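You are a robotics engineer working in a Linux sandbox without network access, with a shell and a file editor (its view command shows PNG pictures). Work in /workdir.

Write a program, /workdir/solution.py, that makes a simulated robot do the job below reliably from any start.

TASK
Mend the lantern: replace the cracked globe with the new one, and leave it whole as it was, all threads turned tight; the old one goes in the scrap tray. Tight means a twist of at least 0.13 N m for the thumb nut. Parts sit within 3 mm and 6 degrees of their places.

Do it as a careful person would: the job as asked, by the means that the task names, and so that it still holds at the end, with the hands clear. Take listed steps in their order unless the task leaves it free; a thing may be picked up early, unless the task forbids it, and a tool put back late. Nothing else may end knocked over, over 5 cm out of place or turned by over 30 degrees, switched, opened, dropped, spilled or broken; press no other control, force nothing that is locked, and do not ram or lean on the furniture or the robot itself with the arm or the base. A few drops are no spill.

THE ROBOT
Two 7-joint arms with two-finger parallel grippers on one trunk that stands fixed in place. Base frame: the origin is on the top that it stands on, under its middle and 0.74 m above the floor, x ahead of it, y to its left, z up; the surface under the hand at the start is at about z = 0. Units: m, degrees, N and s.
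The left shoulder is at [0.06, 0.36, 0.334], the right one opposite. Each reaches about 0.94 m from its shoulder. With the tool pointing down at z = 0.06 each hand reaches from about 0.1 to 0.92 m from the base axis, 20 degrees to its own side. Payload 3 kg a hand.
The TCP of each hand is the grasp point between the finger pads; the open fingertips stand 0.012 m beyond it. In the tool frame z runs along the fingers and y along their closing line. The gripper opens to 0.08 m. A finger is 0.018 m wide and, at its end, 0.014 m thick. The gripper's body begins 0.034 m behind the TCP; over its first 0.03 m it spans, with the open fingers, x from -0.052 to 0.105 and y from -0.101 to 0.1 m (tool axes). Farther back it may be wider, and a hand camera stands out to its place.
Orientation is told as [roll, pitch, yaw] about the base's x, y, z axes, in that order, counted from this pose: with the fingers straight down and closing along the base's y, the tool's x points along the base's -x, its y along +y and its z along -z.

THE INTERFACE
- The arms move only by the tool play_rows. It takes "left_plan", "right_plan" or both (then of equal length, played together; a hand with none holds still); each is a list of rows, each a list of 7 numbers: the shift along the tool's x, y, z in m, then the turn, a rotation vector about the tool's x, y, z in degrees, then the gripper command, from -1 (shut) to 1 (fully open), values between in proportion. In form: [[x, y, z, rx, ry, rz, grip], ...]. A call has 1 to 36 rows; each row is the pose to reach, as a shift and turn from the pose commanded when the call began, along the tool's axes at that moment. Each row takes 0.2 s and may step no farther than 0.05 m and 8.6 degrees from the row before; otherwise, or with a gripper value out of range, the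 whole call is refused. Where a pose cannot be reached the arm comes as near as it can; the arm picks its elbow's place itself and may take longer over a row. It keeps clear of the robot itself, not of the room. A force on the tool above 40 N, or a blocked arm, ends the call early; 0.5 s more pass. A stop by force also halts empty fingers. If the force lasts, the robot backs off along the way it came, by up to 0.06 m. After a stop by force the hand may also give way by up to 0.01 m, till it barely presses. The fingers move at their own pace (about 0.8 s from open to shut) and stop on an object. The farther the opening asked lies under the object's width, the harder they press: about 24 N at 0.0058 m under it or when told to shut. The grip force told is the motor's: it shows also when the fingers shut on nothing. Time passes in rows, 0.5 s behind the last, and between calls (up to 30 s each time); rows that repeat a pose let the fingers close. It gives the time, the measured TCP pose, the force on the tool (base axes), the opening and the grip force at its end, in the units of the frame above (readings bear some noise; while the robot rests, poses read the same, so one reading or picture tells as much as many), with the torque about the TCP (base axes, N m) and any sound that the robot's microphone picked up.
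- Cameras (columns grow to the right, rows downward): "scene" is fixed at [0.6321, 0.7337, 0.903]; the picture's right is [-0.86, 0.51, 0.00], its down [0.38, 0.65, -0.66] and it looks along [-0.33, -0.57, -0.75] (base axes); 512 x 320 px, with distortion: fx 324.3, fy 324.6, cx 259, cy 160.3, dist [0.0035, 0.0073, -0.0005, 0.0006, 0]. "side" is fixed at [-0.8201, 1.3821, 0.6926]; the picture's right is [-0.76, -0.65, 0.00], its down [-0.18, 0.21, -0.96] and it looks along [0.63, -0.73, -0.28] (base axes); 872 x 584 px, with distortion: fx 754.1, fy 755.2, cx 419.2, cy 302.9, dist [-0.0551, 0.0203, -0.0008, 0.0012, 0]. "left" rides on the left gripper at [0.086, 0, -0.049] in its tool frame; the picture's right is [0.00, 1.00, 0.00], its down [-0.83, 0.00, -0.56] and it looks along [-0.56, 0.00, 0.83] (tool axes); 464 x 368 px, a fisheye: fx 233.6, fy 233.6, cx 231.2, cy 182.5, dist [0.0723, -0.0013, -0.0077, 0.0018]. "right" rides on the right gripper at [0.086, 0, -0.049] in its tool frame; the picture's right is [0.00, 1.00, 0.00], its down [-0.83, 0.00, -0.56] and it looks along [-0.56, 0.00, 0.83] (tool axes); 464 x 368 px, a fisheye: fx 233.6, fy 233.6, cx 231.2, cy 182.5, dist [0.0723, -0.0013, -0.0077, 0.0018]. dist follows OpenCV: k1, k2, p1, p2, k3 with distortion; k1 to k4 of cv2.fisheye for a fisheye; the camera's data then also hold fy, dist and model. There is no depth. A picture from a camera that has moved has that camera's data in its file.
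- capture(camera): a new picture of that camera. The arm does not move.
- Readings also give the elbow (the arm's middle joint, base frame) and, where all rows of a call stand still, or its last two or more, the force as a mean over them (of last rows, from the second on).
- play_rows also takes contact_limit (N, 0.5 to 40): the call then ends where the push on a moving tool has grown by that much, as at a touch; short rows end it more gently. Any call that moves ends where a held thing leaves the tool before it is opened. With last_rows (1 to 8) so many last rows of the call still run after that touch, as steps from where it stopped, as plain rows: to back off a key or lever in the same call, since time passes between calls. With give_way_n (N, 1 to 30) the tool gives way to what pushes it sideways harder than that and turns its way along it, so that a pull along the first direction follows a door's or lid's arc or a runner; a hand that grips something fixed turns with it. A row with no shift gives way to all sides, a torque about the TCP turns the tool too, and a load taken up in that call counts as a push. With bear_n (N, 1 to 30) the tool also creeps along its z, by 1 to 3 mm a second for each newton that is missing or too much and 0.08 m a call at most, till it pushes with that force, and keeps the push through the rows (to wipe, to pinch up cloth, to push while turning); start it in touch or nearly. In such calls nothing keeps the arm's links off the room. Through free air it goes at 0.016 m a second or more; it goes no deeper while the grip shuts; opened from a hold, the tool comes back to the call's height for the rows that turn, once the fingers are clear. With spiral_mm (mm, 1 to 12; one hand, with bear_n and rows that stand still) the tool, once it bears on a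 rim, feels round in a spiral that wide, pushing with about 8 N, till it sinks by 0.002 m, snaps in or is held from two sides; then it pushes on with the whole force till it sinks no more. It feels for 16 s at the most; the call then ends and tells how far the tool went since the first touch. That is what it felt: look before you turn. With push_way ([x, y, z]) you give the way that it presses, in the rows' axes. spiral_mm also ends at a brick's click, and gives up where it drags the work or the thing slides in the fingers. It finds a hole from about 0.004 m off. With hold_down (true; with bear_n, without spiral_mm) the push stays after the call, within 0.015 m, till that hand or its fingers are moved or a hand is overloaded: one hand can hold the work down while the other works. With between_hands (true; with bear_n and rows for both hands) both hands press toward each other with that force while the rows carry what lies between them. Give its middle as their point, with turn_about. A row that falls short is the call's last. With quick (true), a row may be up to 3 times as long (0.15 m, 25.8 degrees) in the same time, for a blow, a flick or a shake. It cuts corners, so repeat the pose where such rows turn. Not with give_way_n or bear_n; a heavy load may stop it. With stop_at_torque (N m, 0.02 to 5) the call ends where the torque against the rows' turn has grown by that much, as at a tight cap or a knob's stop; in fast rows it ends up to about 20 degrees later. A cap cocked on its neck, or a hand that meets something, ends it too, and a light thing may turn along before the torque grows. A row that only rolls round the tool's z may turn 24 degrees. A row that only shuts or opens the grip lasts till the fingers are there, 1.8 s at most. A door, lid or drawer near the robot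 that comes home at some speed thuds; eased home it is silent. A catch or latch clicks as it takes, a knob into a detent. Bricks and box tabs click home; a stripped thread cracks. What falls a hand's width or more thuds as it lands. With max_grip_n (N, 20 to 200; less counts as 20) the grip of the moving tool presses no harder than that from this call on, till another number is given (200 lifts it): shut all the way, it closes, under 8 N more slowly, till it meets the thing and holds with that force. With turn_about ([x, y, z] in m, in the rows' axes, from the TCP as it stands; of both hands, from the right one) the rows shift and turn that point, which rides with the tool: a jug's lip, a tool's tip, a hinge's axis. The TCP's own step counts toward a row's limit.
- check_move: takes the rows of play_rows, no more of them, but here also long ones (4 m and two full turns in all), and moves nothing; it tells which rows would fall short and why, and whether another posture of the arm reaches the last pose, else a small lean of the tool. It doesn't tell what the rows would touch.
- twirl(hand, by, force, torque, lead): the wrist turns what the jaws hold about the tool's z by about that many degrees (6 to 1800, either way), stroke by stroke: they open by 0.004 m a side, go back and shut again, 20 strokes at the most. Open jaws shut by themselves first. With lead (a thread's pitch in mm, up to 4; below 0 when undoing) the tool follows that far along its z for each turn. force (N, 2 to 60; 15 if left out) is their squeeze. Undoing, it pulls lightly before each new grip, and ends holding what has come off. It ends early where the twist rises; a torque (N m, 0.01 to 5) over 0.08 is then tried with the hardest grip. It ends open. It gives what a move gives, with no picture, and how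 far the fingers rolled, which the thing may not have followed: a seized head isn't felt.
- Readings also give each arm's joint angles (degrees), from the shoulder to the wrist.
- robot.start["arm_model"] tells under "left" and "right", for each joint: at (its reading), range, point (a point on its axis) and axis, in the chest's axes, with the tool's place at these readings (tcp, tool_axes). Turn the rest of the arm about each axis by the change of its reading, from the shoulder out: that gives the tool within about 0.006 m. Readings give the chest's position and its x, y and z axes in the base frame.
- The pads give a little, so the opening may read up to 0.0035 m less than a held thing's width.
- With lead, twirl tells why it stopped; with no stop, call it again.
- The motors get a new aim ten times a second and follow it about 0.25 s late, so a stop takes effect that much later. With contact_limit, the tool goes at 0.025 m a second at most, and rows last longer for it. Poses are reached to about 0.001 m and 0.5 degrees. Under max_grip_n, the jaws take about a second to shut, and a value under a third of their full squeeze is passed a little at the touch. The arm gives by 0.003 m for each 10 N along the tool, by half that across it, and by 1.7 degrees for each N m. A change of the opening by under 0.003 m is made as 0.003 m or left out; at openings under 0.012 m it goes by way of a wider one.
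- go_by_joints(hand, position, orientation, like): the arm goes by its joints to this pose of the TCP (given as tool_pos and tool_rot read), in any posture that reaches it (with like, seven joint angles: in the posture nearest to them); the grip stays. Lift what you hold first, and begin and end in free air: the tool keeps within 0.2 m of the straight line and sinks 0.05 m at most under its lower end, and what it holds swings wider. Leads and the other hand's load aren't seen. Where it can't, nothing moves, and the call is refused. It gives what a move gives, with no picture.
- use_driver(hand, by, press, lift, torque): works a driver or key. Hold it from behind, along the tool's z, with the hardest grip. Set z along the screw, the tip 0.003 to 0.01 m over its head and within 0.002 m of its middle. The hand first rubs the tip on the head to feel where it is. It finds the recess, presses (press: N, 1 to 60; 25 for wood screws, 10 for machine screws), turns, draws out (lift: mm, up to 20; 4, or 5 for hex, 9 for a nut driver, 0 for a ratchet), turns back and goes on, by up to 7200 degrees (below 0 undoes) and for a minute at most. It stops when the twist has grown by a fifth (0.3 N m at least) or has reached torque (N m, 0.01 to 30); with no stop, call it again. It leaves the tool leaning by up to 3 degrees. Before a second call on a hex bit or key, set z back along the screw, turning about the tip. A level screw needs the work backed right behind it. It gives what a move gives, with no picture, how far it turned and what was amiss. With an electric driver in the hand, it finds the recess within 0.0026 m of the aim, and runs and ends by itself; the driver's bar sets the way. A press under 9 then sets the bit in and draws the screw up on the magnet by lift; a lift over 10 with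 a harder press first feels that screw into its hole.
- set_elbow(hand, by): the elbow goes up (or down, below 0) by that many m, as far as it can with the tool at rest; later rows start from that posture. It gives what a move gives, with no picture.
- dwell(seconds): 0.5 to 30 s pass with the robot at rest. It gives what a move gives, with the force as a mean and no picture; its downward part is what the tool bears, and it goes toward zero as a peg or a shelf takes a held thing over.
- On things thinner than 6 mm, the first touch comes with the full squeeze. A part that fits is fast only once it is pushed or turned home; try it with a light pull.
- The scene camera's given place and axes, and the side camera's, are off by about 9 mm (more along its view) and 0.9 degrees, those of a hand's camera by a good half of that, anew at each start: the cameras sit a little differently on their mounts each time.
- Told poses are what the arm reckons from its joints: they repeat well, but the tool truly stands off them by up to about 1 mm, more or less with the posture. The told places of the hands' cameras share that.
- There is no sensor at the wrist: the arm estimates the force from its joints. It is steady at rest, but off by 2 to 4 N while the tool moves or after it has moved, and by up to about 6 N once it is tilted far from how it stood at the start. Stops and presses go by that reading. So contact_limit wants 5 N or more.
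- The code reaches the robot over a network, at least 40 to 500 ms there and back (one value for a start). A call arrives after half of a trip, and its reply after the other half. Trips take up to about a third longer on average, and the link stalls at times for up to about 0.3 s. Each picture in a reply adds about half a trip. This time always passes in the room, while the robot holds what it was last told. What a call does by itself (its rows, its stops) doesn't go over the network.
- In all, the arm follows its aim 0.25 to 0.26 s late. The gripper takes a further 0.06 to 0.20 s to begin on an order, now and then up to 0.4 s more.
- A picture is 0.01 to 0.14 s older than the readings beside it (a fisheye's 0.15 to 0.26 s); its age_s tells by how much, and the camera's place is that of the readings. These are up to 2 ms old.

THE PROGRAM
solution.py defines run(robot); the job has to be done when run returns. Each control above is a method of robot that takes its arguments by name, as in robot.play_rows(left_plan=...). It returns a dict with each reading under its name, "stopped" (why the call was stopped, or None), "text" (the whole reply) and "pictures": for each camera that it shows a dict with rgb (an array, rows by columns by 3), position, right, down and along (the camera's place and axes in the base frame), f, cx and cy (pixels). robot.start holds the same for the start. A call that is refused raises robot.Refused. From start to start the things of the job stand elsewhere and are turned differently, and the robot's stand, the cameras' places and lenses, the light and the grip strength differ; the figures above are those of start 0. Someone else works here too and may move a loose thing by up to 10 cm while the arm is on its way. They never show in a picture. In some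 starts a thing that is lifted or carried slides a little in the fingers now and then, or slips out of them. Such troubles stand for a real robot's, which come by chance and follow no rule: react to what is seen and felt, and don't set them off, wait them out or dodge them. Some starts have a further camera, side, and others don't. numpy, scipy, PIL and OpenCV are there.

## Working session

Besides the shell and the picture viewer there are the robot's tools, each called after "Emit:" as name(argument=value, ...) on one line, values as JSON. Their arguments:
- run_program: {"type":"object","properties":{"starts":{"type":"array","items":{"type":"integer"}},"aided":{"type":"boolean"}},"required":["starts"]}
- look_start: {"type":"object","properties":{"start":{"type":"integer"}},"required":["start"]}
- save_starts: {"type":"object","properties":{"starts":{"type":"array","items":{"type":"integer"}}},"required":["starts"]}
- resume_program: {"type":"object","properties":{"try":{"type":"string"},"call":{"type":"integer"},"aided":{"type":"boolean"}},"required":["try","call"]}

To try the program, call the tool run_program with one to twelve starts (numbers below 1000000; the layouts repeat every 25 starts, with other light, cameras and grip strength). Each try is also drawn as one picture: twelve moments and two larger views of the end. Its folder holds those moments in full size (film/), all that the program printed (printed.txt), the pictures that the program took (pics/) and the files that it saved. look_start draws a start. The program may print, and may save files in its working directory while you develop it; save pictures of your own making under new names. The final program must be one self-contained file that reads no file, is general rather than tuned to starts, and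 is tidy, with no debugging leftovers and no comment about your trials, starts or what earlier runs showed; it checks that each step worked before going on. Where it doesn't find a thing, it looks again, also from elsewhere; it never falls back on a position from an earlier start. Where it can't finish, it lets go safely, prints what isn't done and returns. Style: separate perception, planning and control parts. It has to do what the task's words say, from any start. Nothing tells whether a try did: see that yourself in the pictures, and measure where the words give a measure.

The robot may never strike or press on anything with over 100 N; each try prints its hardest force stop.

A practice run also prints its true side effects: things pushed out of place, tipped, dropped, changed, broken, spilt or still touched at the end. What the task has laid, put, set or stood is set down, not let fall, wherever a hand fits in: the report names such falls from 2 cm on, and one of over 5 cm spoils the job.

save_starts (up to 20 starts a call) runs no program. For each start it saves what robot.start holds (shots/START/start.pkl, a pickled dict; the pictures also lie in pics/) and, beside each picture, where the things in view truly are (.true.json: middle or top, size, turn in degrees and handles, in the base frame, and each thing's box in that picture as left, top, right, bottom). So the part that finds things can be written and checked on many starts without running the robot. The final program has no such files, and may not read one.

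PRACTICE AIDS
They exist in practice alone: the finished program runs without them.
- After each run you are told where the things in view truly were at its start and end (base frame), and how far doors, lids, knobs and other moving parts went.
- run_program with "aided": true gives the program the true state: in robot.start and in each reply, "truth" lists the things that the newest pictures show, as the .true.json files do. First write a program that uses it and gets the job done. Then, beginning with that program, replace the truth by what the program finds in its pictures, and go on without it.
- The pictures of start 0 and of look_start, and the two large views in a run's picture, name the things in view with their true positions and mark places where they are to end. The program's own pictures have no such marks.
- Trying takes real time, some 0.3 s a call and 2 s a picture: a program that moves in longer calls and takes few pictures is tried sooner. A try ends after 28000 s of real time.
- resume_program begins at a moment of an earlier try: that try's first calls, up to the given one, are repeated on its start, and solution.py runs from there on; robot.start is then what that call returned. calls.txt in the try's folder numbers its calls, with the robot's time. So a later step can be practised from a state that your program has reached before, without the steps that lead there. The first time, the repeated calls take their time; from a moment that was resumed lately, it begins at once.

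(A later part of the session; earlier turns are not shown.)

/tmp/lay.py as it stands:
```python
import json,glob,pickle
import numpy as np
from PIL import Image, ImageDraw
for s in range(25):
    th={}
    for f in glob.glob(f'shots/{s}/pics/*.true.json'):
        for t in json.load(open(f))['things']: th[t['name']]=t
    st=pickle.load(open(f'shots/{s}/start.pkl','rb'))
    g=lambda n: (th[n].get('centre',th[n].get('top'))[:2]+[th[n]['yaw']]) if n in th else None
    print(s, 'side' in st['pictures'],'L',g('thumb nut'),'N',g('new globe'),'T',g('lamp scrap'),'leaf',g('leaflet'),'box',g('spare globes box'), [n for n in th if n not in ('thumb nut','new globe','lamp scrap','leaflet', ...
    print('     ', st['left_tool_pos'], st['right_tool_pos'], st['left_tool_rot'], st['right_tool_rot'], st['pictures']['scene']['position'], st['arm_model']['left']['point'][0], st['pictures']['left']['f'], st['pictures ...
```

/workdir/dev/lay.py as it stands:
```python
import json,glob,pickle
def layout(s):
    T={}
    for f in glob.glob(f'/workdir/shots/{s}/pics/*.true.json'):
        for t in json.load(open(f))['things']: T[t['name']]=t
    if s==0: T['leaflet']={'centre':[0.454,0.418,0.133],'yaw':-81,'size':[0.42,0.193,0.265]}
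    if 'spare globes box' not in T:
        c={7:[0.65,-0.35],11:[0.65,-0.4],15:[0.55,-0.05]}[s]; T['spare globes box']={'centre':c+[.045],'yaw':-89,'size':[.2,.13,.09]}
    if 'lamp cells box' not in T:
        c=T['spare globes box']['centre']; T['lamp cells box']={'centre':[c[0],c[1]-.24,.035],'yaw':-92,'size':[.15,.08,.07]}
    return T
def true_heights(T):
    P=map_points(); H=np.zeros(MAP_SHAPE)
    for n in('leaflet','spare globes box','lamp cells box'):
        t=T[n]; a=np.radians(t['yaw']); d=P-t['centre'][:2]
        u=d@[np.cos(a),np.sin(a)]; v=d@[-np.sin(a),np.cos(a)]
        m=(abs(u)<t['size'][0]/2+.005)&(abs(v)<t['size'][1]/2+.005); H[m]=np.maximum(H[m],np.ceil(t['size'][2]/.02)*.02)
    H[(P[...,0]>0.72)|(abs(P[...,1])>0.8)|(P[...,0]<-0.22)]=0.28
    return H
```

```bash
cd /workdir; cat dev/mock.py dev/data.py dev/m2.py dev/pv.py; ls runs | tail -30
```

```text
# kinematic mock of the robot with a true-state Sight; python3 mock.py seed noise starts...
import glob,sys,json,pickle,traceback,builtins
exec(''.join(open(f).read() for f in sorted(glob.glob('/workdir/src/*.py'))))
exec(open('lay.py').read().split('def true_heights')[0])
MAPS=pickle.load(open('maps.pkl','rb'))
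import types; clock=time.time; time=types.SimpleNamespace(sleep=lambda s:0)
def true_map(T):
    P=map_points(); H=np.zeros(MAP_SHAPE)
    for n in('leaflet','spare globes box','lamp cells box'):
        t=T[n]; a=np.radians(t['yaw']); d=P[...,:2]-t['centre'][:2]; u=d@[np.cos(a),np.sin(a)]; v=d@[-np.sin(a),np.cos(a)]
        m=(abs(u)<t['size'][0]/2+.005)&(abs(v)<t['size'][1]/2+.005); h=np.full(MAP_SHAPE,.12)
        if n=='leaflet': h=np.clip((v+.11)*3,0.04,.28)
        H[m]=np.maximum(H[m],np.ceil(h[m]/.02)*.02)
    top=(P[...,0]<.7)&(P[...,0]>-.12)&(P[...,1]<.7)&(P[...,1]>-.45); H[~top]=np.maximum(H[~top],.06); return H,top
class Mock:
    class Refused(Exception): pass
    def __init__(s,n,rng,noise):
        s.T=T=layout(n); s.rng=rng; s.noise=noise; s.map=MAPS.get(n) or true_map(T); st=pickle.load(open(f'/workdir/shots/{n}/start.pkl','rb'))
        s.q={h:np.array(st[h+'_joint angles']) for h in HANDS}; s.op={h:.08 for h in HANDS}; s.cmd={h:tool_pose(h,s.q[h]) for h in HANDS}
        L=np.r_[T['thumb nut']['centre'][:2],0]; s.feet={p:L+p.seat*UP for p in WHOLE}; s.feet[NEW_GLOBE]=np.r_[T['new globe']['centre'][:2],0]
        t=T.get('scrap tray'); s.feet[TRAY]=np.r_[(t['centre'] if t else T['lamp scrap']['top'])[:2],0]
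        s.held={}; s.undone=-25; s.tz=0; s.t=0; s.start=s.reply(); s.moved=s.slipped=False; s.calls=0
    def reply(s,stop=None):
        r={'stopped':stop}
        for h in HANDS:
            p,A=tool_pose(h,s.q[h]); r.update({h+'_tool_pos':p,h+'_tool_rot':Rotation.from_matrix(A@FINGERS_DOWN).as_euler('xyz',degrees=True),h+'_joint angles':s.q[h].copy(),h+'_contact_force':[0,0,0],h+'_torque':[0,0,s.tz],h+'_opening':s.op[h]})
        return r
    def capture(s,camera): return {'pictures':{camera:{'hand':camera}}}
    def go_by_joints(s,hand,position,orientation,like): s.q[hand]=np.array(like); s.cmd[hand]=tool_pose(hand,s.q[hand]); s.t+=2; return s.reply()
    def floor(s,p,f):
        near=lambda q:q not in s.held and np.hypot(*(f-s.feet[q])[:2])<.004
        if near(LANTERN): return p.seat+(p is NUT)*LEAD*np.clip(s.undone,0,THREAD)
        if p is REFLECTOR and near(OLD_GLOBE): return .063
        return TRAY_FLOOR*(np.hypot(*(f-s.feet[TRAY])[:2])<.04)
    def play_rows(s,left_plan=None,right_plan=None,contact_limit=None,**k):
        h='left' if left_plan else 'right'; o,A=s.cmd[h]; s.t+=.6; last=np.zeros(7); assert 0<len(left_plan or right_plan)<37
        for r in np.array(left_plan or right_plan):
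            s.t+=.2; p=o+A@r[:3]; B=A@Rotation.from_rotvec(r[3:6],degrees=True).as_matrix(); B0=s.cmd[h][1]
            d=Rotation.from_matrix(B0.T@B).as_rotvec(degrees=True); assert np.linalg.norm(p-s.cmd[h][0])<.0501 and (np.linalg.norm(d)<8.6 or abs(d[2])<24 and np.linalg.norm(d[:2])<.01 and np.linalg.norm(p-s.cmd[h][0])<1e-5),(r,d)
            want=(r[6]+1)*.04; stop=None
            if s.held and want>.01:
                q=next(iter(s.held)); dz=s.floor(q,s.feet[q])-s.feet[q][2]
                if dz<-.003: print('   [drop]',q.name,dz)
                for x in s.held: s.feet[x]=s.feet[x]+dz*UP
                s.held={}; s.tz=0
            if not s.held:
                s.op[h]=want
                for q,f in s.feet.items():
                    if want<.01 and q.fit and np.hypot(*(p-f)[:2])<.006 and any(abs(p[2]-f[2]-g.height)<.002 for g in (q.fit,)+q.loose) and not(q is OLD_GLOBE and np.hypot(*(s.feet[GUARD]-f)[:2])<.01):
                        s.held={x:s.feet[x]-p for x in [q]+[REFLECTOR]*bool(q is OLD_GLOBE and np.hypot(*(s.feet[REFLECTOR]-f)[:2])<.01)}; s.op[h]=q.width; s.z0=f[2]; break
            if s.held:
                q=next(iter(s.held)); f=p+s.held[q]; fl=s.floor(q,f)
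                if q is NUT and fl>.1 and f[2]<.185: s.undone=min(THREAD,s.undone-d[2]); s.tz=.012*min(max(-s.undone,0),20)*np.sign(d[2]) if abs(d[2])>.1 else s.tz
                if f[2]<fl-1e-4 and contact_limit: p=p+(fl-f[2])*UP; stop='touch'
                for x,e in s.held.items(): s.feet[x]=p+e
                if s.noise and not s.slipped and f[2]>s.z0+.03 and s.rng.random()<.01:
                    s.slipped=True; print('   [slip]',q.name)
                    for x,e in s.held.items(): s.feet[x]=p+e+(fl-f[2])*UP
                    s.held={}; s.op[h]=0; stop='the held thing left the tool'
            j,miss,_=solve_ik(h,s.q[h][None],p[None],B[None],6); s.q[h]=j[0]; s.cmd[h]=(p,B)
            if miss[0]>.003: print('   [short]',miss)
            if stop: return s.reply(stop)
        return s.reply()
class Dummy:
    def hide(s,p): pass
def patch(M):
    global table_top,clutter_heights,Sight
    table_top=lambda v:M.map[1]; clutter_heights=lambda v,t,f:M.map[0]
    class S:
        def __init__(s,p): pass
        def view(s,h,p,o=0): return Dummy()
        def search(s,v,st,a,o): p=next(iter(st)); return (M.feet[p]-st[p])*LEVEL
        def find(s,v,st,sh,o=(),g=0):
            p=min(st,key=lambda p:st[p][2])
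            if M.noise and not M.moved and not M.held and M.rng.random()<(.002 if NUT in st and LANTERN in st else .06):
                W=World(*M.map).changed(M.feet); here=W.things_at(M.feet[p]); big=max(here,key=lambda p:p.radius)
                for _ in range(50):
                    d=M.rng.uniform(.04,.1)*level(M.rng.uniform(0,360)); f=M.feet[p]+d
                    if W.distance(f[None]*LEVEL+.03*UP)[0]>big.radius+.01 and all(np.hypot(*(f-g)[:2])>big.radius+q.radius+.02 for q,g in W.others(here)):
                        for q in here: M.feet[q]=M.feet[q]+d
                        M.moved=True; print('   [moved]',p.name,f.round(2)); break
            d=(M.feet[p]-st[p])*LEVEL; return d if abs(d).max()<.13 else None
        def shows(s,v,st,p): return np.linalg.norm(M.feet[p]-st[p])<.005
        def raised(s,v,st): return M.undone<THREAD
        def hold(s,v,st): p=next(iter(st)); return M.feet[p]-st[p],0.
    Sight=S
if __name__=='__main__':
    seed,noise=int(sys.argv[1]),int(sys.argv[2])
    for n in map(int,sys.argv[3:]):
        log=[]; print=lambda *a:log.append(' '.join(map(str,a))); M=Mock(n,np.random.default_rng(seed*100+n),noise); patch(M); t=clock()
        job=Job(M); job.handler.random=np.random.default_rng(seed); mp=Handler.take
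        def take(part,plan): log.append(f'   {plan.hand} tilt {plan.grasp.tilt} hd {plan.heading} goal {plan.goal.round(2)} merit {plan.merit:.1f}'); mp(job.handler,part,plan)
        job.handler.take=take
        try: job.run()
        except Exception: log.append('  CRASH '+traceback.format_exc()[-900:])
        open(f'/workdir/pics/mock_{seed}_{n}.txt','w').write('\n'.join(log))
        builtins.print(n,f'cpu {clock()-t:.0f} t {M.t:.0f} nut {M.undone:.0f} spots {len(job.spots or ())} takes {sum("merit" in l for l in log)}',log[-1][:40],[l.strip() for l in log if l.startswith('  ') and 'merit' not in l][:7],flush=True)
from pv import *
def runs(pat='02[3567]_*'): return sorted(glob.glob('/workdir/runs/'+pat))
MC=pickle.load(open('mounts2.pkl','rb')) if os.path.exists('mounts2.pkl') else {}
def mount(run,h):
    if (run,h) not in MC:
        ps=[load(f)['pic'] for f in sorted(glob.glob(f'{run}/p*_{h}_survey.pkl'))[:4]]
        MC[run,h]=find_mount(ps) if ps else None; pickle.dump(MC,open('mounts2.pkl','wb'))
    return MC[run,h]
def feet(d):
    o={}
    for p,n in NAMES.items():
        t=d['truth'].get(n)
        if t is None and p is TRAY and 'lamp scrap' in d['truth']: t=dict(centre=d['truth']['lamp scrap']['top'])
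        if t is None or t.get('tilt',0)>0: continue
        if p is TRAY: o[p]=np.array(t['centre'][:2]+[0.])
        else: o[p]=tfoot(dict(d,seen={n}),n)
    return o
def stacks(d):
    F=feet(d); out=[]
    for p in F:
        s={q:f for q,f in F.items() if np.hypot(*(f-F[p])[:2])<.02}
        if next(iter(s)) is p and any(NAMES[q] in d['seen'] for q in s): out.append(s)
    return out
def table_hue(run,h):
    key=(run,h,'t')
    if key not in MC:
        g=np.moveaxis(np.mgrid[.15:.45:.01,-.35:.35:.01,0:1],0,-1).reshape(-1,3); T=[]
        for f in glob.glob(f'{run}/p*_{h}_survey.pkl'):
            d=load(f); v=View(d['pic'],mount(run,h),d['opening']); U=v.pixels(g); T.append(sample(v.hue,U)[sample(v.clear,U)>.99])
        T=np.concatenate(T); t=np.median(T,0)
        for _ in range(5): t=T[np.linalg.norm(T-t,axis=1)<.1].mean(0)
        MC[key]=t; pickle.dump(MC,open('mounts2.pkl','wb'))
    return MC[key]
def view(d):
    run=os.path.dirname(d['file']); h=d['hand'][0]; v=View(d['pic'],mount(run,h),d['opening']); v.sort_colours(table_hue(run,h)); return v
def pics(tags,pat='02[3567]_*'):
    for run in runs(pat):
        for f in sorted(glob.glob(f'{run}/p*.pkl')):
            if f[:-4].split('_')[-1] in tags: yield load(f)
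def label(s): return '+'.join(p.name.replace('thumb ','').replace(' globe','')[:4] for p in s if p is not ROD)
import sys,cv2,numpy as np,glob,os
# m2.py cols scale glob[:x0,y0,x1,y1]...
cols=int(sys.argv[1]);k=float(sys.argv[2]);ims=[]
for n in sys.argv[3:]:
    crop=None
    if ':' in n: n,c=n.split(':'); crop=list(map(int,c.split(',')))
    for f in sorted(glob.glob(n if n.endswith('.png') else n+'.png')):
        im=cv2.imread(f)
        if crop: im=im[crop[1]:crop[3],crop[0]:crop[2]]
        im=cv2.resize(im,None,fx=k,fy=k,interpolation=cv2.INTER_CUBIC if k>1 else cv2.INTER_AREA)
        cv2.putText(im,f.split('/')[-2].replace('start','s')+'/'+os.path.basename(f)[:-4] if '/' in f else f,(3,14),0,0.45,(255,255,0),1); ims.append(im)
H=max(i.shape[0] for i in ims);W=max(i.shape[1] for i in ims)
rows=-(-len(ims)//cols);out=np.zeros((H*rows,W*cols,3),np.uint8)
for i,im in enumerate(ims): out[i//cols*H:i//cols*H+im.shape[0],i%cols*W:i%cols*W+im.shape[1]]=im
cv2.imwrite('/workdir/pics/m.png',out)
# offline access to the real perception
import glob,pickle,os,sys,time
exec(''.join(open(f).read() for f in sorted(glob.glob('/workdir/src/[0-4]*.py'))))
from vis0 import load,sheet,crop,foot as tfoot
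NAMES={NUT:'thumb nut',HOOD:'lantern hood',GUARD:'wire guard',REFLECTOR:'lantern reflector',NEW_GLOBE:'new globe',OLD_GLOBE:'cracked globe',LANTERN:'lantern base',ROD:'lantern base',TRAY:'scrap tray'}
024_start5
024_start6
024_start9
025_start10
025_start4
025_start5
025_start6
025_start7
025_start9
026_start4
027_start1
027_start10
027_start11
027_start12
027_start13
027_start14
027_start15
027_start5
027_start6
027_start7
027_start8
027_start9
028_start0
028_start10
028_start11
028_start12
028_start14
028_start2
028_start5
028_start7
```

```bash
cd /workdir; for s in 7 10 11 12 14; do echo == $s; grep -v -e 'find ' -e 'stroke' -e 'truth' runs/028_start$s/log.txt | cut -c1-170 | head -70; done
```

```text
== 7
  34     54     spots {'new globe': [0.28, -0.27], 'cracked globe': [0.24, 0.0], 'guard': [0.45, -0.39], 'hood': [0.15, -0.09], 'thumb nut': [0.33, -0.06]}
  34     54 undo the thumb nut
  34     54      left tilt 0 hd 105.0 goal False merit 3.1
 280    404   the way of the left hand is not free
 281    406 take off the thumb nut
 281    406      left tilt 0 hd 105.0 goal [ 0.33 -0.06  0.  ] merit 3.2
 289    419   the thumb nut does not come off
 291    424 undo the thumb nut
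 291    424      left tilt 0 hd 105.0 goal False merit 3.3
 360    520   the way of the left hand is not free
 361    521 take off the thumb nut
 361    521      left tilt 0 hd 105.0 goal [ 0.33 -0.06  0.  ] merit 3.5
 371    535       hold p053_l_held thumb nut [0.9, 0.3, 0.1] lean -0.0 true ([0.0, -1.6, 0.3], 0)
 377    549       [stop] play_rows stopped in row 10 (left hand): the force on the tool changed by as much as was asked; the commanded pose now l
 377    552       down [-0.5, 0.1, 0.1] force [ 0.2 -0.5 -1.8]
 381    557 take off the hood
 381    557      left tilt 0 hd 105.0 goal [ 0.15 -0.09  0.  ] merit 4.4
 392    573       hold p056_l_held hood [0.4, 0.6, -0.5] lean 0.0 true ([-0.3, -1.0, -1.0], 0)
 398    586       [stop] play_rows stopped in row 9 (left hand): the force on the tool changed by as much as was asked; the commanded pose now li
 398    589       down [0.0, -0.0, 0.3] force [ 1.5 -0.6  0.2]
 402    594 take off the guard
 402    594      left tilt 75 hd 225.0 goal [ 0.45 -0.39  0.  ] merit 0.2
 413    614       hold p059_l_held guard [0.3, -0.0, -0.4] lean 0.1 true ([0.1, -1.4, 0.9], 0)
 415    616       [stop] play_rows stopped in row 28 (left hand): the held thing left the tool; the commanded pose is now the measured one
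 415    616       [heard] thud
 418    627       [stop] play_rows stopped in row 9 (left hand): the force on the tool changed by as much as was asked; the commanded pose now li
 418    630   the guard has slipped out of the fingers
 420    638 look for the guard
 427    650 take off the cracked globe
 427    650      right tilt 75 hd 247.5 goal [0.24 0.   0.  ] merit 1.4
 442    678       hold p063_r_held cracked globe [1.0, 2.1, 1.1] lean -3.9 true ([0.0, 0.1, -0.9], 3)
 444    680       hold p064_r_held cracked globe [0.3, 0.3, -1.4] lean 0.7 true ([-0.1, -1.0, -1.4], 0)
 452    696       [stop] play_rows stopped in row 10 (right hand): the force on the tool changed by as much as was asked; the commanded pose now 
 452    699       down [0.7, -0.3, -0.2] force [ 1.1  0.6 -0.4]
 456    704 put on the new globe
 456    704      right tilt 75 hd 232.5 goal [ 0.16 -0.23  0.05] merit 0.9
 485    747       hold p076_r_held new globe [1.1, -1.3, -0.1] lean -0.3 true ([-0.7, -1.0, -0.1], 0)
 490    758       [stop] play_rows stopped in row 6 (right hand): the force on the tool changed by as much as was asked; the commanded pose now l
 491    759       [stop] play_rows stopped in row 3 (right hand): it sank and bears again, or is held from two sides; the commanded pose is now t
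 492    765       [stop] play_rows stopped in row 4 (right hand): the force on the tool changed by as much as was asked; the commanded pose now l
 492    766       down [0.2, -5.1, -0.1] force [1.8 1.6 0.2]
 496    772 put on the reflector
 496    772      right tilt 75 hd 247.5 goal [ 0.16 -0.23  0.12] merit 1.5
 511    795       hold p081_r_held reflector [1.1, -1.0, 0.0] lean 0.8 true ([-0.6, -1.4, 0.7], 0)
 519    806       [stop] play_rows stopped in row 9 (right hand): the force on the tool changed by as much as was asked; the commanded pose now l
 519    809       down [-0.5, -0.4, -0.3] force [ 1.   1.7 -1.4]
 523    814 put the cracked globe in the tray
 523    814      right tilt 40 hd 195.0 goal [ 0.29 -0.45  0.  ] merit 0.4
 537    840       hold p086_r_held cracked globe [0.5, -0.3, -0.3] lean -2.4 true ([-1.2, -0.1, -0.1], 0)
 542    846       [stop] play_rows stopped in row 10 (right hand): the force on the tool changed by as much as was asked; the commanded pose now 
 542    849       down [-0.1, -0.7, -0.2] force [ 1.7 -1.  -0.2]
 546    855 put on the guard
 546    855      right tilt 75 hd 270.0 goal [ 0.16 -0.23  0.05] merit 0.1
 561    880       hold p091_r_held guard [2.3, 0.9, -1.0] lean 0.1 true ([0.4, 1.1, -1.5], 0)
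 566    891       [stop] play_rows stopped in row 7 (right hand): the force on the tool changed by as much as was asked; the commanded pose now l
 566    893       down [0.6, 0.4, 0.1] force [2.1 0.5 2. ]
 570    898 put on the hood
 570    898      left tilt 0 hd 105.0 goal [ 0.16 -0.23  0.14] merit 3.9
 590    934       hold p096_l_held hood [0.8, 0.3, -0.5] lean -0.1 true ([0.1, -1.3, -0.1], 0)
 598    945       [stop] play_rows stopped in row 10 (left hand): the force on the tool changed by as much as was asked; the commanded pose now l
 598    948       down [0.5, -0.3, 0.2] force [ 1.4  0.2 -0.8]
 602    952 put on the thumb nut
 602    952      left tilt 0 hd 105.0 goal [ 0.16 -0.23  0.18] merit 3.3
 617    975       hold p101_l_held thumb nut [0.7, 0.5, 0.7] lean 0.0 true ([0.4, -1.7, 0.3], 0)
 623    982       [stop] play_rows stopped in row 10 (left hand): the force on the tool changed by as much as was asked; the commanded pose now l
 623    984       down [0.5, 0.3, 0.4] force [-0.1  0.3  0.8]
 627    989 tighten the thumb nut
 627    989      left tilt 0 hd 105.0 goal False merit 3.4
 960   1421   the left hand did not get there: None
 965   1430 The lantern is mended.
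== 10
  34     54     spots {'new globe': [0.13, -0.08], 'cracked globe': [0.3, 0.24], 'guard': [0.39, -0.21], 'hood': [0.45, -0.03], 'thumb nut': [0.3, 0.03]}
  34     54 undo the thumb nut
  34     54      right tilt 0 hd 330.0 goal False merit 7.6
 177    287     undone 2410 base -145.0 nut 99.0 rel 244.0 z 0.193
 177    287 take off the thumb nut
 177    287      right tilt 0 hd 315.0 goal [0.3  0.03 0.  ] merit 6.0
 189    304       hold p030_r_held thumb nut [-0.5, -2.1, 1.0] lean -0.0 true ([0.1, 0.0, -0.7], 0)
 194    316       [stop] play_rows stopped in row 8 (right hand): the force on the tool changed by as much as was asked; the commanded pose now l
 194    318       down [0.5, -0.1, 1.3] force [-1.7 -0.6  1.5]
 198    324 take off the hood
 198    324      right tilt 0 hd 330.0 goal [ 0.45 -0.03  0.  ] merit 4.9
 207    338       hold p033_r_held hood [-0.1, -1.8, 0.3] lean -0.0 true ([0.3, 0.3, -0.6], 0)
 212    351       [stop] play_rows stopped in row 7 (right hand): the force on the tool changed by as much as was asked; the commanded pose now l
 212    353       down [0.4, -0.0, 1.3] force [-0.8  1.6  2.1]
 216    358 take off the guard
 216    358      left tilt 75 hd 187.5 goal [ 0.39 -0.21  0.  ] merit -0.2
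 230    385       [stop] play_rows stopped in row 13 (left hand): the held thing left the tool; the commanded pose is now the measured one
 230    385       [heard] thud
 230    388   the left hand did not get there: stopped in row 13 (left hand): the held thing left the tool; the commanded pose is now the measured one
 231    390 look for the guard
 295    491   the guard is nowhere to be seen
 295    491 take off the cracked globe
 295    491      right tilt 75 hd 150.0 goal [0.3  0.24 0.  ] merit 1.8
 311    524       hold p055_r_held cracked globe [0.7, -1.0, 2.0] lean 0.2 true ([-0.3, 0.8, 0.7], 1)
 318    538       [stop] play_rows stopped in row 9 (right hand): the force on the tool changed by as much as was asked; the commanded pose now l
 318    541       down [-0.7, 0.4, 1.5] force [ 1.6 -1.3  1.6]
 322    547 put on the new globe
 322    547      right tilt 75 hd 187.5 goal [0.18 0.1  0.05] merit 0.0
 338    570       hold p061_r_held new globe [1.2, -3.2, 4.2] lean -18.7 true ([-0.4, -0.2, -0.0], 0)
 340    572       hold p062_r_held new globe [-2.9, -1.4, -3.4] lean 18.1 true ([-6.6, -1.2, 1.9], 19)
 342    574       hold p063_r_held new globe [0.8, -4.1, 4.3] lean -17.8 true ([-0.3, -0.4, -1.0], 0)
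 346    585       [stop] play_rows stopped in row 4 (right hand): the force on the tool changed by as much as was asked; the commanded pose now l
 349    603       [stop] play_rows stopped in row 5 (right hand): the force on the tool changed by as much as was asked; the commanded pose now l
 352    623       [stop] play_rows stopped in row 3 (right hand): the force on the tool changed by as much as was asked; the commanded pose now l
 352    625       down [11.9, 0.1, 3.9] force [3.2 0.7 1.7]
 356    630 put on the reflector
 356    630      right tilt 75 hd 150.0 goal [0.19 0.1  0.12] merit 1.9
 368    648       hold p068_r_held reflector [-1.0, -0.5, 2.5] lean -0.7 true ([-1.0, 0.3, 0.6], 0)
 375    659       [stop] play_rows stopped in row 6 (right hand): the force on the tool changed by as much as was asked; the commanded pose now l
 375    661       down [-0.1, 0.9, 1.9] force [0.2 3.4 1.1]
 379    666 put the cracked globe in the tray
 379    666      left tilt -25 hd 345.0 goal [ 0.22 -0.27  0.  ] merit -1.1
 396    704   the tray has been moved
 396    704 put down the cracked globe
 399    710       hold p073_l_held cracked globe [-2.0, 0.7, -0.1] lean -0.9 true ([-3.7, 1.2, -0.7], 0)
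 404    722       [stop] play_rows stopped in row 6 (left hand): the force on the tool changed by as much as was asked; the commanded pose now li
 404    724       down [0.2, -0.3, 0.8] force [-3.3  1.4  2.1]
 408    729 put the cracked globe in the tray
 408    729      left tilt -25 hd 330.0 goal [ 0.25 -0.23  0.  ] merit -0.7
 416    744       [stop] play_rows stopped in row 10 (left hand): the held thing left the tool; the commanded pose is now the measured one
 416    744       [heard] thud
 416    746   the left hand did not get there: stopped in row 10 (left hand): the held thing left the tool; the commanded pose is now the measured one
 417    748 look for the cracked globe
 453    808 put the cracked globe in the tray
 453    808      left tilt 0 hd 75.0 goal [ 0.25 -0.23  0.  ] merit 1.9
 469    840   the tray has been moved
 469    840 put down the cracked globe
 472    845       hold p089_l_held cracked globe [0.4, -1.1, -1.1] lean 0.5 true ([-0.6, 0.6, -0.3], 180)
 476    850       [stop] play_rows stopped in row 12 (left hand): the force on the tool changed by as much as was asked; the commanded pose now l
 476    853       down [-0.4, -0.1, -1.4] force [-1.9  0.7 -0.9]
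 480    858 put the cracked globe in the tray
 480    858      left tilt 0 hd 60.0 goal [ 0.22 -0.27  0.  ] merit 2.1
 490    879   the way of the left hand is not free
 490    879 put down the cracked globe
 493    884       hold p094_l_held cracked globe [1.1, -1.6, -0.4] lean 0.3 true ([0.1, -0.6, 0.2], 180)
 497    890       [stop] play_rows stopped in row 10 (left hand): the force on the tool changed by as much as was asked; the commanded pose now l
 497    892       down [0.0, -0.4, -0.7] force [-2.5  0.3  1.8]
 501    897 put the cracked globe in the tray
 501    897      left tilt -25 hd 45.0 goal [ 0.21 -0.28  0.  ] merit 1.1
 516    924       hold p099_l_held cracked globe [2.0, 0.5, 3.3] lean -8.8 true ([0.6, -0.2, -0.4], 180)
== 11
  32     54     spots {'new globe': [0.18, -0.15], 'cracked globe': [0.45, -0.42], 'guard': [0.18, -0.6], 'hood': [0.36, 0.06], 'thumb nut': [0.36, -0.09]}
  32     54 undo the thumb nut
  32     54      left tilt 0 hd 60.0 goal False merit 7.6
 169    298     undone 2410 base -66.0 nut -176.0 rel 250.0 z 0.193
 169    298 take off the thumb nut
 169    298      left tilt 0 hd 210.0 goal [ 0.36 -0.09  0.  ] merit 5.1
 181    318       hold p030_l_held thumb nut [-1.4, -0.2, 0.4] lean 0.0 true ([0.1, -0.1, 0.3], 0)
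 188    333       [stop] play_rows stopped in row 10 (left hand): the force on the tool changed by as much as was asked; the commanded pose now l
 188    336       down [0.3, -0.6, 0.9] force [ 0.8 -1.2  2.4]
 192    342 take off the hood
 192    342      left tilt 0 hd 180.0 goal [0.36 0.06 0.  ] merit 4.4
 204    364       hold p033_l_held hood [-2.0, 0.6, -0.5] lean -0.3 true ([-0.9, 0.6, -0.3], 0)
 210    378       [stop] play_rows stopped in row 8 (left hand): the force on the tool changed by as much as was asked; the commanded pose now li
 210    380       down [0.7, 0.2, 0.2] force [-0.8  0.2  2.7]
 214    386 take off the guard
 214    386      right tilt 75 hd 142.5 goal [ 0.18 -0.6   0.  ] merit 0.3
 228    418       hold p036_r_held guard [0.2, 0.8, -0.3] lean -0.5 true ([0.3, 1.0, 0.3], 0)
 233    431       [stop] play_rows stopped in row 11 (right hand): the force on the tool changed by as much as was asked; the commanded pose now 
 233    434       down [0.4, -0.2, -1.0] force [-1.5 -0.4  3.3]
 237    440 take off the cracked globe
 237    440      right tilt 75 hd 127.5 goal [ 0.45 -0.42  0.  ] merit 1.1
 251    464       hold p040_r_held cracked globe [0.2, 0.3, 0.4] lean -0.1 true ([-0.4, 0.6, -0.3], 0)
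 258    480       [stop] play_rows stopped in row 9 (right hand): the force on the tool changed by as much as was asked; the commanded pose now l
 258    482       down [-0.2, -0.1, 0.5] force [-2.2  1.3  3.9]
 262    488 put on the new globe
 262    488      right tilt 75 hd 247.5 goal [ 0.32 -0.24  0.05] merit 1.9
 286    527   the lantern is not to be seen past the new globe
 286    527 put down the new globe
 290    533       hold p050_r_held new globe [-0.1, -0.6, -0.0] lean -0.1 true ([-0.6, -1.7, 0.4], 0)
 295    546       [stop] play_rows stopped in row 10 (right hand): the force on the tool changed by as much as was asked; the commanded pose now 
 295    549       down [-0.1, 0.3, -0.0] force [-1.  -1.2 -0.3]
 299    555 put on the new globe
 299    555      right tilt 75 hd 247.5 goal [ 0.32 -0.24  0.05] merit 2.2
 307    568       [stop] play_rows stopped in row 5 (right hand): the held thing left the tool; the commanded pose is now the measured one
 307    569   the right hand did not get there: stopped in row 5 (right hand): the held thing left the tool; the commanded pose is now the measured one
 309    576 look for the new globe
 316    590 put on the new globe
 316    590      right tilt 75 hd 247.5 goal [ 0.32 -0.24  0.05] merit 1.8
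 342    637   the lantern has been moved
 342    637 put down the new globe
 345    640       hold p062_r_held new globe [-0.3, -0.0, -0.3] lean 0.5 true ([-0.1, -0.7, -0.1], 0)
 351    655       [stop] play_rows stopped in row 9 (right hand): the force on the tool changed by as much as was asked; the commanded pose now l
 351    658       down [-0.1, -0.1, -0.2] force [-1.7 -2.4 -1.4]
 355    663 put on the new globe
 355    663      right tilt 75 hd 255.0 goal [ 0.31 -0.23  0.05] merit 2.4
 365    678       [stop] play_rows stopped in row 4 (right hand): the held thing left the tool; the commanded pose is now the measured one
 365    679   the right hand did not get there: stopped in row 4 (right hand): the held thing left the tool; the commanded pose is now the measured one
 367    687 look for the new globe
 376    705 put on the new globe
 376    705      right tilt 75 hd 262.5 goal [ 0.31 -0.23  0.05] merit 1.9
 392    739   the lantern has been moved
 392    739 put down the new globe
 395    744       hold p070_r_held new globe [1.0, 3.0, -6.5] lean -1.3 true ([1.1, 1.1, -9.0], 3)
 399    750       [stop] play_rows stopped in row 4 (right hand): the force on the tool changed by as much as was asked; the commanded pose now l
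 399    752       down [0.2, 0.1, 3.9] force [-3.  -2.7 -1.3]
 403    757 put on the new globe
 403    757      right tilt 75 hd 262.5 goal [ 0.33 -0.24  0.05] merit 2.4
 427    795   the lantern is not to be seen past the new globe
 427    795 put down the new globe
 431    801       hold p082_r_held new globe [0.5, 2.6, 1.7] lean -1.4 true ([-0.1, 0.3, -0.4], 4)
 438    817       [stop] play_rows stopped in row 4 (right hand): the force on the tool changed by as much as was asked; the commanded pose now l
 438    818       down [-0.2, -0.2, 3.9] force [-0.9 -2.9 -0.6]
 442    824 put on the new globe
 442    824      right tilt 75 hd 270.0 goal [ 0.33 -0.24  0.05] merit 2.4
 460    852   the lantern is not to be seen past the new globe
 460    852 put down the new globe
 464    858       hold p091_r_held new globe [-0.1, -0.4, -0.4] lean 0.3 true ([-0.1, -1.8, -0.3], 0)
 471    873       [stop] play_rows stopped in row 10 (right hand): the force on the tool changed by as much as was asked; the commanded pose now 
 471    876       down [0.0, 0.5, -0.5] force [ 0.  -0.5 -1.3]
 475    882 put on the new globe
== 12
  31     44     spots {'new globe': [0.17, -0.0], 'cracked globe': [0.39, -0.06], 'guard': [0.21, 0.33], 'hood': [0.39, -0.18], 'thumb nut': [0.33, 0.15]}
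  31     44 undo the thumb nut
  31     44      right tilt 0 hd 30.0 goal False merit 7.6
 175    266     undone 2410 base -132.0 nut 135.0 rel 267.0 z 0.193
 175    266 take off the thumb nut
 175    266      right tilt 0 hd 30.0 goal [0.33 0.15 0.  ] merit 5.3
 186    281       hold p030_r_held thumb nut [1.7, -0.2, 1.2] lean 0.0 true ([-0.1, 0.8, -0.0], 0)
 191    293       [stop] play_rows stopped in row 8 (right hand): the force on the tool changed by as much as was asked; the commanded pose now l
 191    296       down [0.4, -0.2, 2.0] force [ 0.3 -0.1  2.2]
 195    300 take off the hood
 195    300      right tilt 0 hd 60.0 goal [ 0.39 -0.18  0.  ] merit 3.6
 205    315       hold p033_r_held hood [1.3, 1.0, 0.0] lean -0.5 true ([0.1, 0.7, -0.8], 0)
 210    327       [stop] play_rows stopped in row 8 (right hand): the force on the tool changed by as much as was asked; the commanded pose now l
 210    329       down [0.2, 0.3, 1.2] force [ 0.8 -0.3  2.6]
 214    334 take off the guard
 214    334      left tilt 75 hd 135.0 goal [0.21 0.33 0.  ] merit 0.8
 231    364       hold p036_l_held guard [-0.1, 0.8, -1.2] lean -0.7 true ([-0.1, -0.3, 0.5], 0)
 236    376       [stop] play_rows stopped in row 13 (left hand): the force on the tool changed by as much as was asked; the commanded pose now l
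 236    380       down [0.4, -0.2, -2.4] force [-1.7 -0.5  3.3]
 240    384 take off the cracked globe
 240    384      right tilt 75 hd 187.5 goal [ 0.39 -0.06  0.  ] merit -0.5
 258    415       hold p040_r_held cracked globe [0.6, -2.2, 1.6] lean 0.9 true ([0.3, -1.3, -0.0], 0)
 263    427       [stop] play_rows stopped in row 6 (right hand): the force on the tool changed by as much as was asked; the commanded pose now l
 263    429       down [0.0, -0.0, 1.9] force [0.6 1.8 3.1]
 267    434 put on the new globe
 267    434      right tilt 75 hd 202.5 goal [0.11 0.14 0.05] merit 0.7
 276    446       [stop] play_rows stopped in row 9 (right hand): the held thing left the tool; the commanded pose is now the measured one
 276    446       [heard] thud
 276    449   the right hand did not get there: stopped in row 9 (right hand): the held thing left the tool; the commanded pose is now the measured one
 278    454 look for the new globe
 338    539   the new globe is nowhere to be seen
 338    539 put on the new globe
 338    539      left tilt 75 hd 202.5 goal [0.11 0.14 0.05] merit 0.5
 341    546   the new globe is not to be seen
 341    546 look for the new globe
 355    568   the right arm did not get to its posture: None
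 403    639   the new globe is nowhere to be seen
 403    639 put on the new globe
 403    639      left tilt 75 hd 202.5 goal [0.11 0.14 0.05] merit 0.6
 406    646   the new globe is not to be seen
 406    646 look for the new globe
 467    736   the new globe is nowhere to be seen
 467    736 put on the new globe
 467    736      left tilt 75 hd 202.5 goal [0.11 0.14 0.05] merit 0.6
 470    743   the new globe is not to be seen
 470    743 look for the new globe
 528    833   the new globe is nowhere to be seen
 528    833 put on the new globe
 528    833      left tilt 75 hd 202.5 goal [0.11 0.14 0.05] merit 0.5
 531    840   the new globe is not to be seen
 531    840 look for the new globe
 590    928   the new globe is nowhere to be seen
 590    928 put on the new globe
 590    928      left tilt 75 hd 202.5 goal [0.11 0.14 0.05] merit 0.5
 593    936   the new globe is not to be seen
 593    936 look for the new globe
 652   1027   the new globe is nowhere to be seen
 652   1027 put on the new globe
 652   1027      left tilt 75 hd 202.5 goal [0.11 0.14 0.05] merit 0.5
 655   1035   the new globe is not to be seen
 655   1035 look for the new globe
 719   1132   the new globe is nowhere to be seen
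 719   1132 put on the new globe
 719   1132      left tilt 75 hd 202.5 goal [0.11 0.14 0.05] merit 0.5
 722   1139   the new globe is not to be seen
 725   1146 Not done: look for the new globe; put on the new globe; put on the reflector; put the cracked globe in the tray; put on the guard; put on the hood; put on the
== 14
  35     59     spots {'new globe': [0.14, -0.03], 'cracked globe': [0.48, -0.09], 'guard': [0.09, -0.15], 'hood': [0.24, 0.27], 'thumb nut': [0.3, 0.09]}
  35     59 undo the thumb nut
  35     59      right tilt 0 hd 345.0 goal False merit 7.6
 178    299     undone 2410 base -58.0 nut 150.0 rel 208.0 z 0.193
 178    299 take off the thumb nut
 178    299      right tilt 0 hd 210.0 goal [0.3  0.09 0.  ] merit 4.2
 195    324       hold p030_r_held thumb nut [-1.2, 1.1, 1.1] lean 0.0 true ([-0.5, 0.4, -0.2], 0)
 200    337       [stop] play_rows stopped in row 9 (right hand): the force on the tool changed by as much as was asked; the commanded pose now l
 200    340       down [0.5, -0.0, 1.1] force [-2.   0.9  1.4]
 204    345 take off the hood
 204    345      right tilt 0 hd 285.0 goal [0.24 0.27 0.  ] merit 3.7
 216    362       hold p033_r_held hood [-0.8, -1.2, 0.2] lean 0.2 true ([-0.2, -1.3, -0.5], 0)
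 221    375       [stop] play_rows stopped in row 10 (right hand): the force on the tool changed by as much as was asked; the commanded pose now 
 221    377       down [-0.1, 0.9, 1.1] force [-2.2 -0.7  2.4]
 225    383 take off the guard
 225    383      left tilt 75 hd 142.5 goal [ 0.09 -0.15  0.  ] merit -0.7
 239    411       [stop] play_rows stopped in row 5 (left hand): the held thing left the tool; the commanded pose is now the measured one
 239    412   the left hand did not get there: stopped in row 5 (left hand): the held thing left the tool; the commanded pose is now the measured one
 240    414 look for the guard
 248    429 take off the guard
 248    429      left tilt 75 hd 142.5 goal [ 0.09 -0.15  0.  ] merit -0.7
 264    461       hold p038_l_held guard [-0.3, -0.3, 0.2] lean -0.5 true ([1.0, 0.4, 0.1], 0)
 270    475       [stop] play_rows stopped in row 10 (left hand): the force on the tool changed by as much as was asked; the commanded pose now l
 270    478       down [-0.5, -0.0, -0.3] force [-2.7  1.   1.7]
 274    483 take off the cracked globe
 274    483      left tilt 75 hd 150.0 goal [ 0.48 -0.09  0.  ] merit -1.4
 287    506       hold p042_l_held cracked globe [0.6, -0.4, -2.5] lean 3.7 true ([3.5, 0.4, -2.8], 2)
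 289    508       hold p043_l_held cracked globe [0.2, -0.6, -3.0] lean 0.2 true ([0.9, 0.1, -3.8], 1)
 296    522       [stop] play_rows stopped in row 9 (left hand): the force on the tool changed by as much as was asked; the commanded pose now li
 296    525       down [0.3, -0.9, 1.4] force [-3.7  2.9  1.9]
 300    530 put on the new globe
 300    530      right tilt 75 hd 187.5 goal [0.11 0.16 0.05] merit 1.5
 327    575   the lantern is not to be seen past the new globe
 327    575 put down the new globe
 331    580       hold p054_r_held new globe [0.8, 1.1, -0.9] lean 2.5 true ([0.3, -0.3, -0.3], 2)
 336    593       [stop] play_rows stopped in row 8 (right hand): the force on the tool changed by as much as was asked; the commanded pose now l
 336    595       down [0.4, -0.1, 1.0] force [-0.8 -3.4  3. ]
 340    600 put on the new globe
 340    600      right tilt 75 hd 187.5 goal [0.11 0.16 0.05] merit 1.9
 364    634   the lantern is not to be seen past the new globe
 364    634 put down the new globe
 368    640       hold p066_r_held new globe [-0.4, 0.9, 0.1] lean -0.1 true ([0.2, 0.3, 0.3], 0)
 375    654       [stop] play_rows stopped in row 9 (right hand): the force on the tool changed by as much as was asked; the commanded pose now l
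 375    656       down [0.3, -0.3, 0.4] force [-2.  -2.9  3.5]
 379    662 put on the new globe
 379    662      right tilt 75 hd 187.5 goal [0.11 0.16 0.05] merit 1.9
 403    696   the lantern is not to be seen past the new globe
 403    696 put down the new globe
 407    701       hold p078_r_held new globe [-0.6, 1.1, -0.7] lean -0.1 true ([0.2, -0.1, -0.6], 0)
 412    713       [stop] play_rows stopped in row 10 (right hand): the force on the tool changed by as much as was asked; the commanded pose now 
 412    716       down [0.4, -0.3, -0.4] force [-1.7 -4.4  3.5]
 416    721 put on the new globe
 416    721      right tilt 75 hd 187.5 goal [0.11 0.16 0.05] merit 1.8
 442    757   the lantern is not to be seen past the new globe
 442    757 put down the new globe
 446    762       hold p090_r_held new globe [2.0, 1.8, -0.7] lean -0.1 true ([0.7, 0.8, -0.4], 2)
 451    775       [stop] play_rows stopped in row 6 (right hand): the force on the tool changed by as much as was asked; the commanded pose now l
 451    777       down [0.2, 0.1, 1.4] force [-1.  -3.3  3.7]
 455    782 put on the new globe
 455    782      right tilt 75 hd 195.0 goal [0.11 0.16 0.05] merit 1.8
 477    814   the lantern is not to be seen past the new globe
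 477    814 put down the new globe
 481    819       hold p101_r_held new globe [-0.4, 1.5, -0.2] lean 0.3 true ([-0.4, 0.5, -0.0], 0)
 488    834       [stop] play_rows stopped in row 10 (right hand): the force on the tool changed by as much as was asked; the commanded pose now 
 488    836       down [-0.0, 0.8, -0.1] force [-0.6 -4.4  3.7]
 492    842 put on the new globe
 492    842      right tilt 75 hd 195.0 goal [0.11 0.16 0.05] merit 1.8
 514    873   the lantern is not to be seen past the new globe
 514    873 put down the new globe
 518    878       hold p112_r_held new globe [-0.3, 0.8, 0.7] lean -7.2 true ([0.9, 0.4, -0.3], 6)
```

View /workdir/start0/pics/000_scene.png

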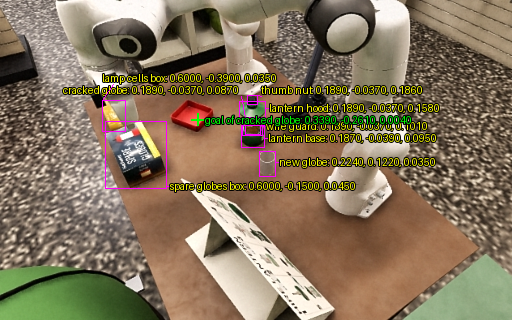

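```bash
cd /workdir; for s in 0 14 2; do echo == $s; grep -e 'stroke ' -e 'undone' -e 'tight' runs/028_start$s/log.txt | grep -v find | awk '{printf "%s %s u%s tw%s b%s r%s | ", $1,$4,$6,$8,$11,$15}' | cut -c1-1700; echo; done; python3 dev/m2.py 3 1 runs/028_start10/p061_r_held runs/028_start10/p036_l_seek runs/028_start12/p044_r_seek
```

```text
== 0
49 20 u20 tw0.23 b-122.0 r6.0 | 57 20 u40 tw0.07 b-122.0 r26.0 | 64 20 u60 tw-0.05 b-122.0 r46.0 | 72 20 u80 tw0.05 b-122.0 r66.0 | 79 180 u260 tw-0.01 b-122.0 r247.0 | 87 180 u440 tw0.02 b-118.0 r64.0 | 95 180 u620 tw0.06 b-114.0 r240.0 | 101 180 u800 tw0.0 b-114.0 r61.0 | 109 180 u980 tw0.01 b-113.0 r241.0 | 117 180 u1160 tw0.02 b-112.0 r61.0 | 125 180 u1340 tw-0.08 b-111.0 r240.0 | 133 180 u1520 tw0.05 b-110.0 r61.0 | 141 180 u1700 tw0.05 b-110.0 r242.0 | 149 180 u1880 tw-0.04 b-110.0 r65.0 | 156 180 u2060 tw0.1 b-106.0 r241.0 | 164 180 u2240 tw-0.13 b-104.0 r53.0 | 171 170 u2410 tw0.03 b-104.0 r233.0 | 175 2410 u-104.0 tw129.0 bz r | 440 the unut tw b r | 459 -180 u1980 tw-0.05 b-105.0 r58.0 | 468 -180 u1800 tw0.01 b-108.0 r241.0 | 476 -180 u1620 tw-0.04 b-109.0 r62.0 | 483 -180 u1440 tw-0.1 b-109.0 r242.0 | 490 -180 u1260 tw-0.03 b-109.0 r62.0 | 499 -180 u1080 tw-0.05 b-110.0 r243.0 | 508 -180 u900 tw-0.05 b-110.0 r63.0 | 517 -180 u720 tw-0.07 b-110.0 r243.0 | 526 -180 u540 tw0.02 b-111.0 r64.0 | 535 -180 u360 tw-0.02 b-111.0 r244.0 | 544 -180 u180 tw0.07 b-111.0 r64.0 | 551 -90 u90 tw-0.06 b-111.0 r334.0 | 559 -18 u72 tw-0.01 b-111.0 r315.0 | 567 -18 u54 tw-0.01 b-111.0 r297.0 | 574 -18 u36 tw-0.01 b-111.0 r279.0 | 582 -18 u18 tw0.02 b-111.0 r261.0 | 590 -18 u0 tw-0.04 b-112.0 r256.0 | 598 -18 u-18 tw0.11 b-112.0 r239.0 | 606 -8 u-26 tw0.08 b-112.0 r235.0 | 613 -8 u-34 tw0.09 b-112.0 r227.0 | 620 -8 u-42 tw0.13 b-112.0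 r219.0 | 627 -8 u-50 tw0.16 b-114.0 r214.0 | 631 -50 ubase twnut b237.0 rbase | 

== 14
55 20 u20 tw0.11 b-94.0 r17.0 | 63 20 u40 tw0.01 b-86.0 r29.0 | 71 20 u60 tw0.03 b-86.0 r49.0 | 79 20 u80 tw0.0 b-86.0 r69.0 | 87 180 u260 tw0.13 b-86.0 r249.0 | 94 180 u440 tw0.05 b-83.0 r66.0 | 102 180 u620 tw0.01 b-79.0 r242.0 | 110 180 u800 tw0.04 b-79.0 r62.0 | 118 180 u980 tw-0.07 b-77.0 r240.0 | 125 180 u1160 tw-0.08 b-70.0 r54.0 | 131 180 u1340 tw-0.02 b-68.0 r232.0 | 139 180 u1520 tw0.1 b-65.0 r48.0 | 145 180 u1700 tw0.04 b-64.0 r228.0 | 152 180 u1880 tw0.06 b-63.0 r47.0 | 158 180 u2060 tw0.01 b-62.0 r226.0 | 166 180 u2240 tw0.03 b-58.0 r42.0 | 174 170 u2410 tw-0.09 b-58.0 r208.0 | 178 2410 u-58.0 tw150.0 bz r | 781 done: ufor twnew bon rput | 

== 2
50 20 u20 tw0.13 b-147.0 r17.0 | 58 20 u40 tw0.03 b-147.0 r37.0 | 65 20 u60 tw-0.02 b-147.0 r57.0 | 73 20 u80 tw0.01 b-147.0 r77.0 | 81 180 u260 tw0.16 b-147.0 r257.0 | 88 180 u440 tw-0.16 b-147.0 r77.0 | 96 180 u620 tw0.05 b-146.0 r257.0 | 103 180 u800 tw-0.06 b-146.0 r78.0 | 111 180 u980 tw-0.1 b-146.0 r259.0 | 119 180 u1160 tw-0.17 b-146.0 r79.0 | 127 180 u1340 tw-0.01 b-146.0 r259.0 | 135 180 u1520 tw-0.02 b-146.0 r80.0 | 142 180 u1700 tw0.02 b-146.0 r261.0 | 150 180 u1880 tw0.0 b-146.0 r82.0 | 158 180 u2060 tw0.02 b-146.0 r262.0 | 165 180 u2240 tw-0.1 b-145.0 r82.0 | 173 170 u2410 tw-0.01 b-145.0 r252.0 | 177 2410 u-145.0 tw107.0 bz r | 
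```

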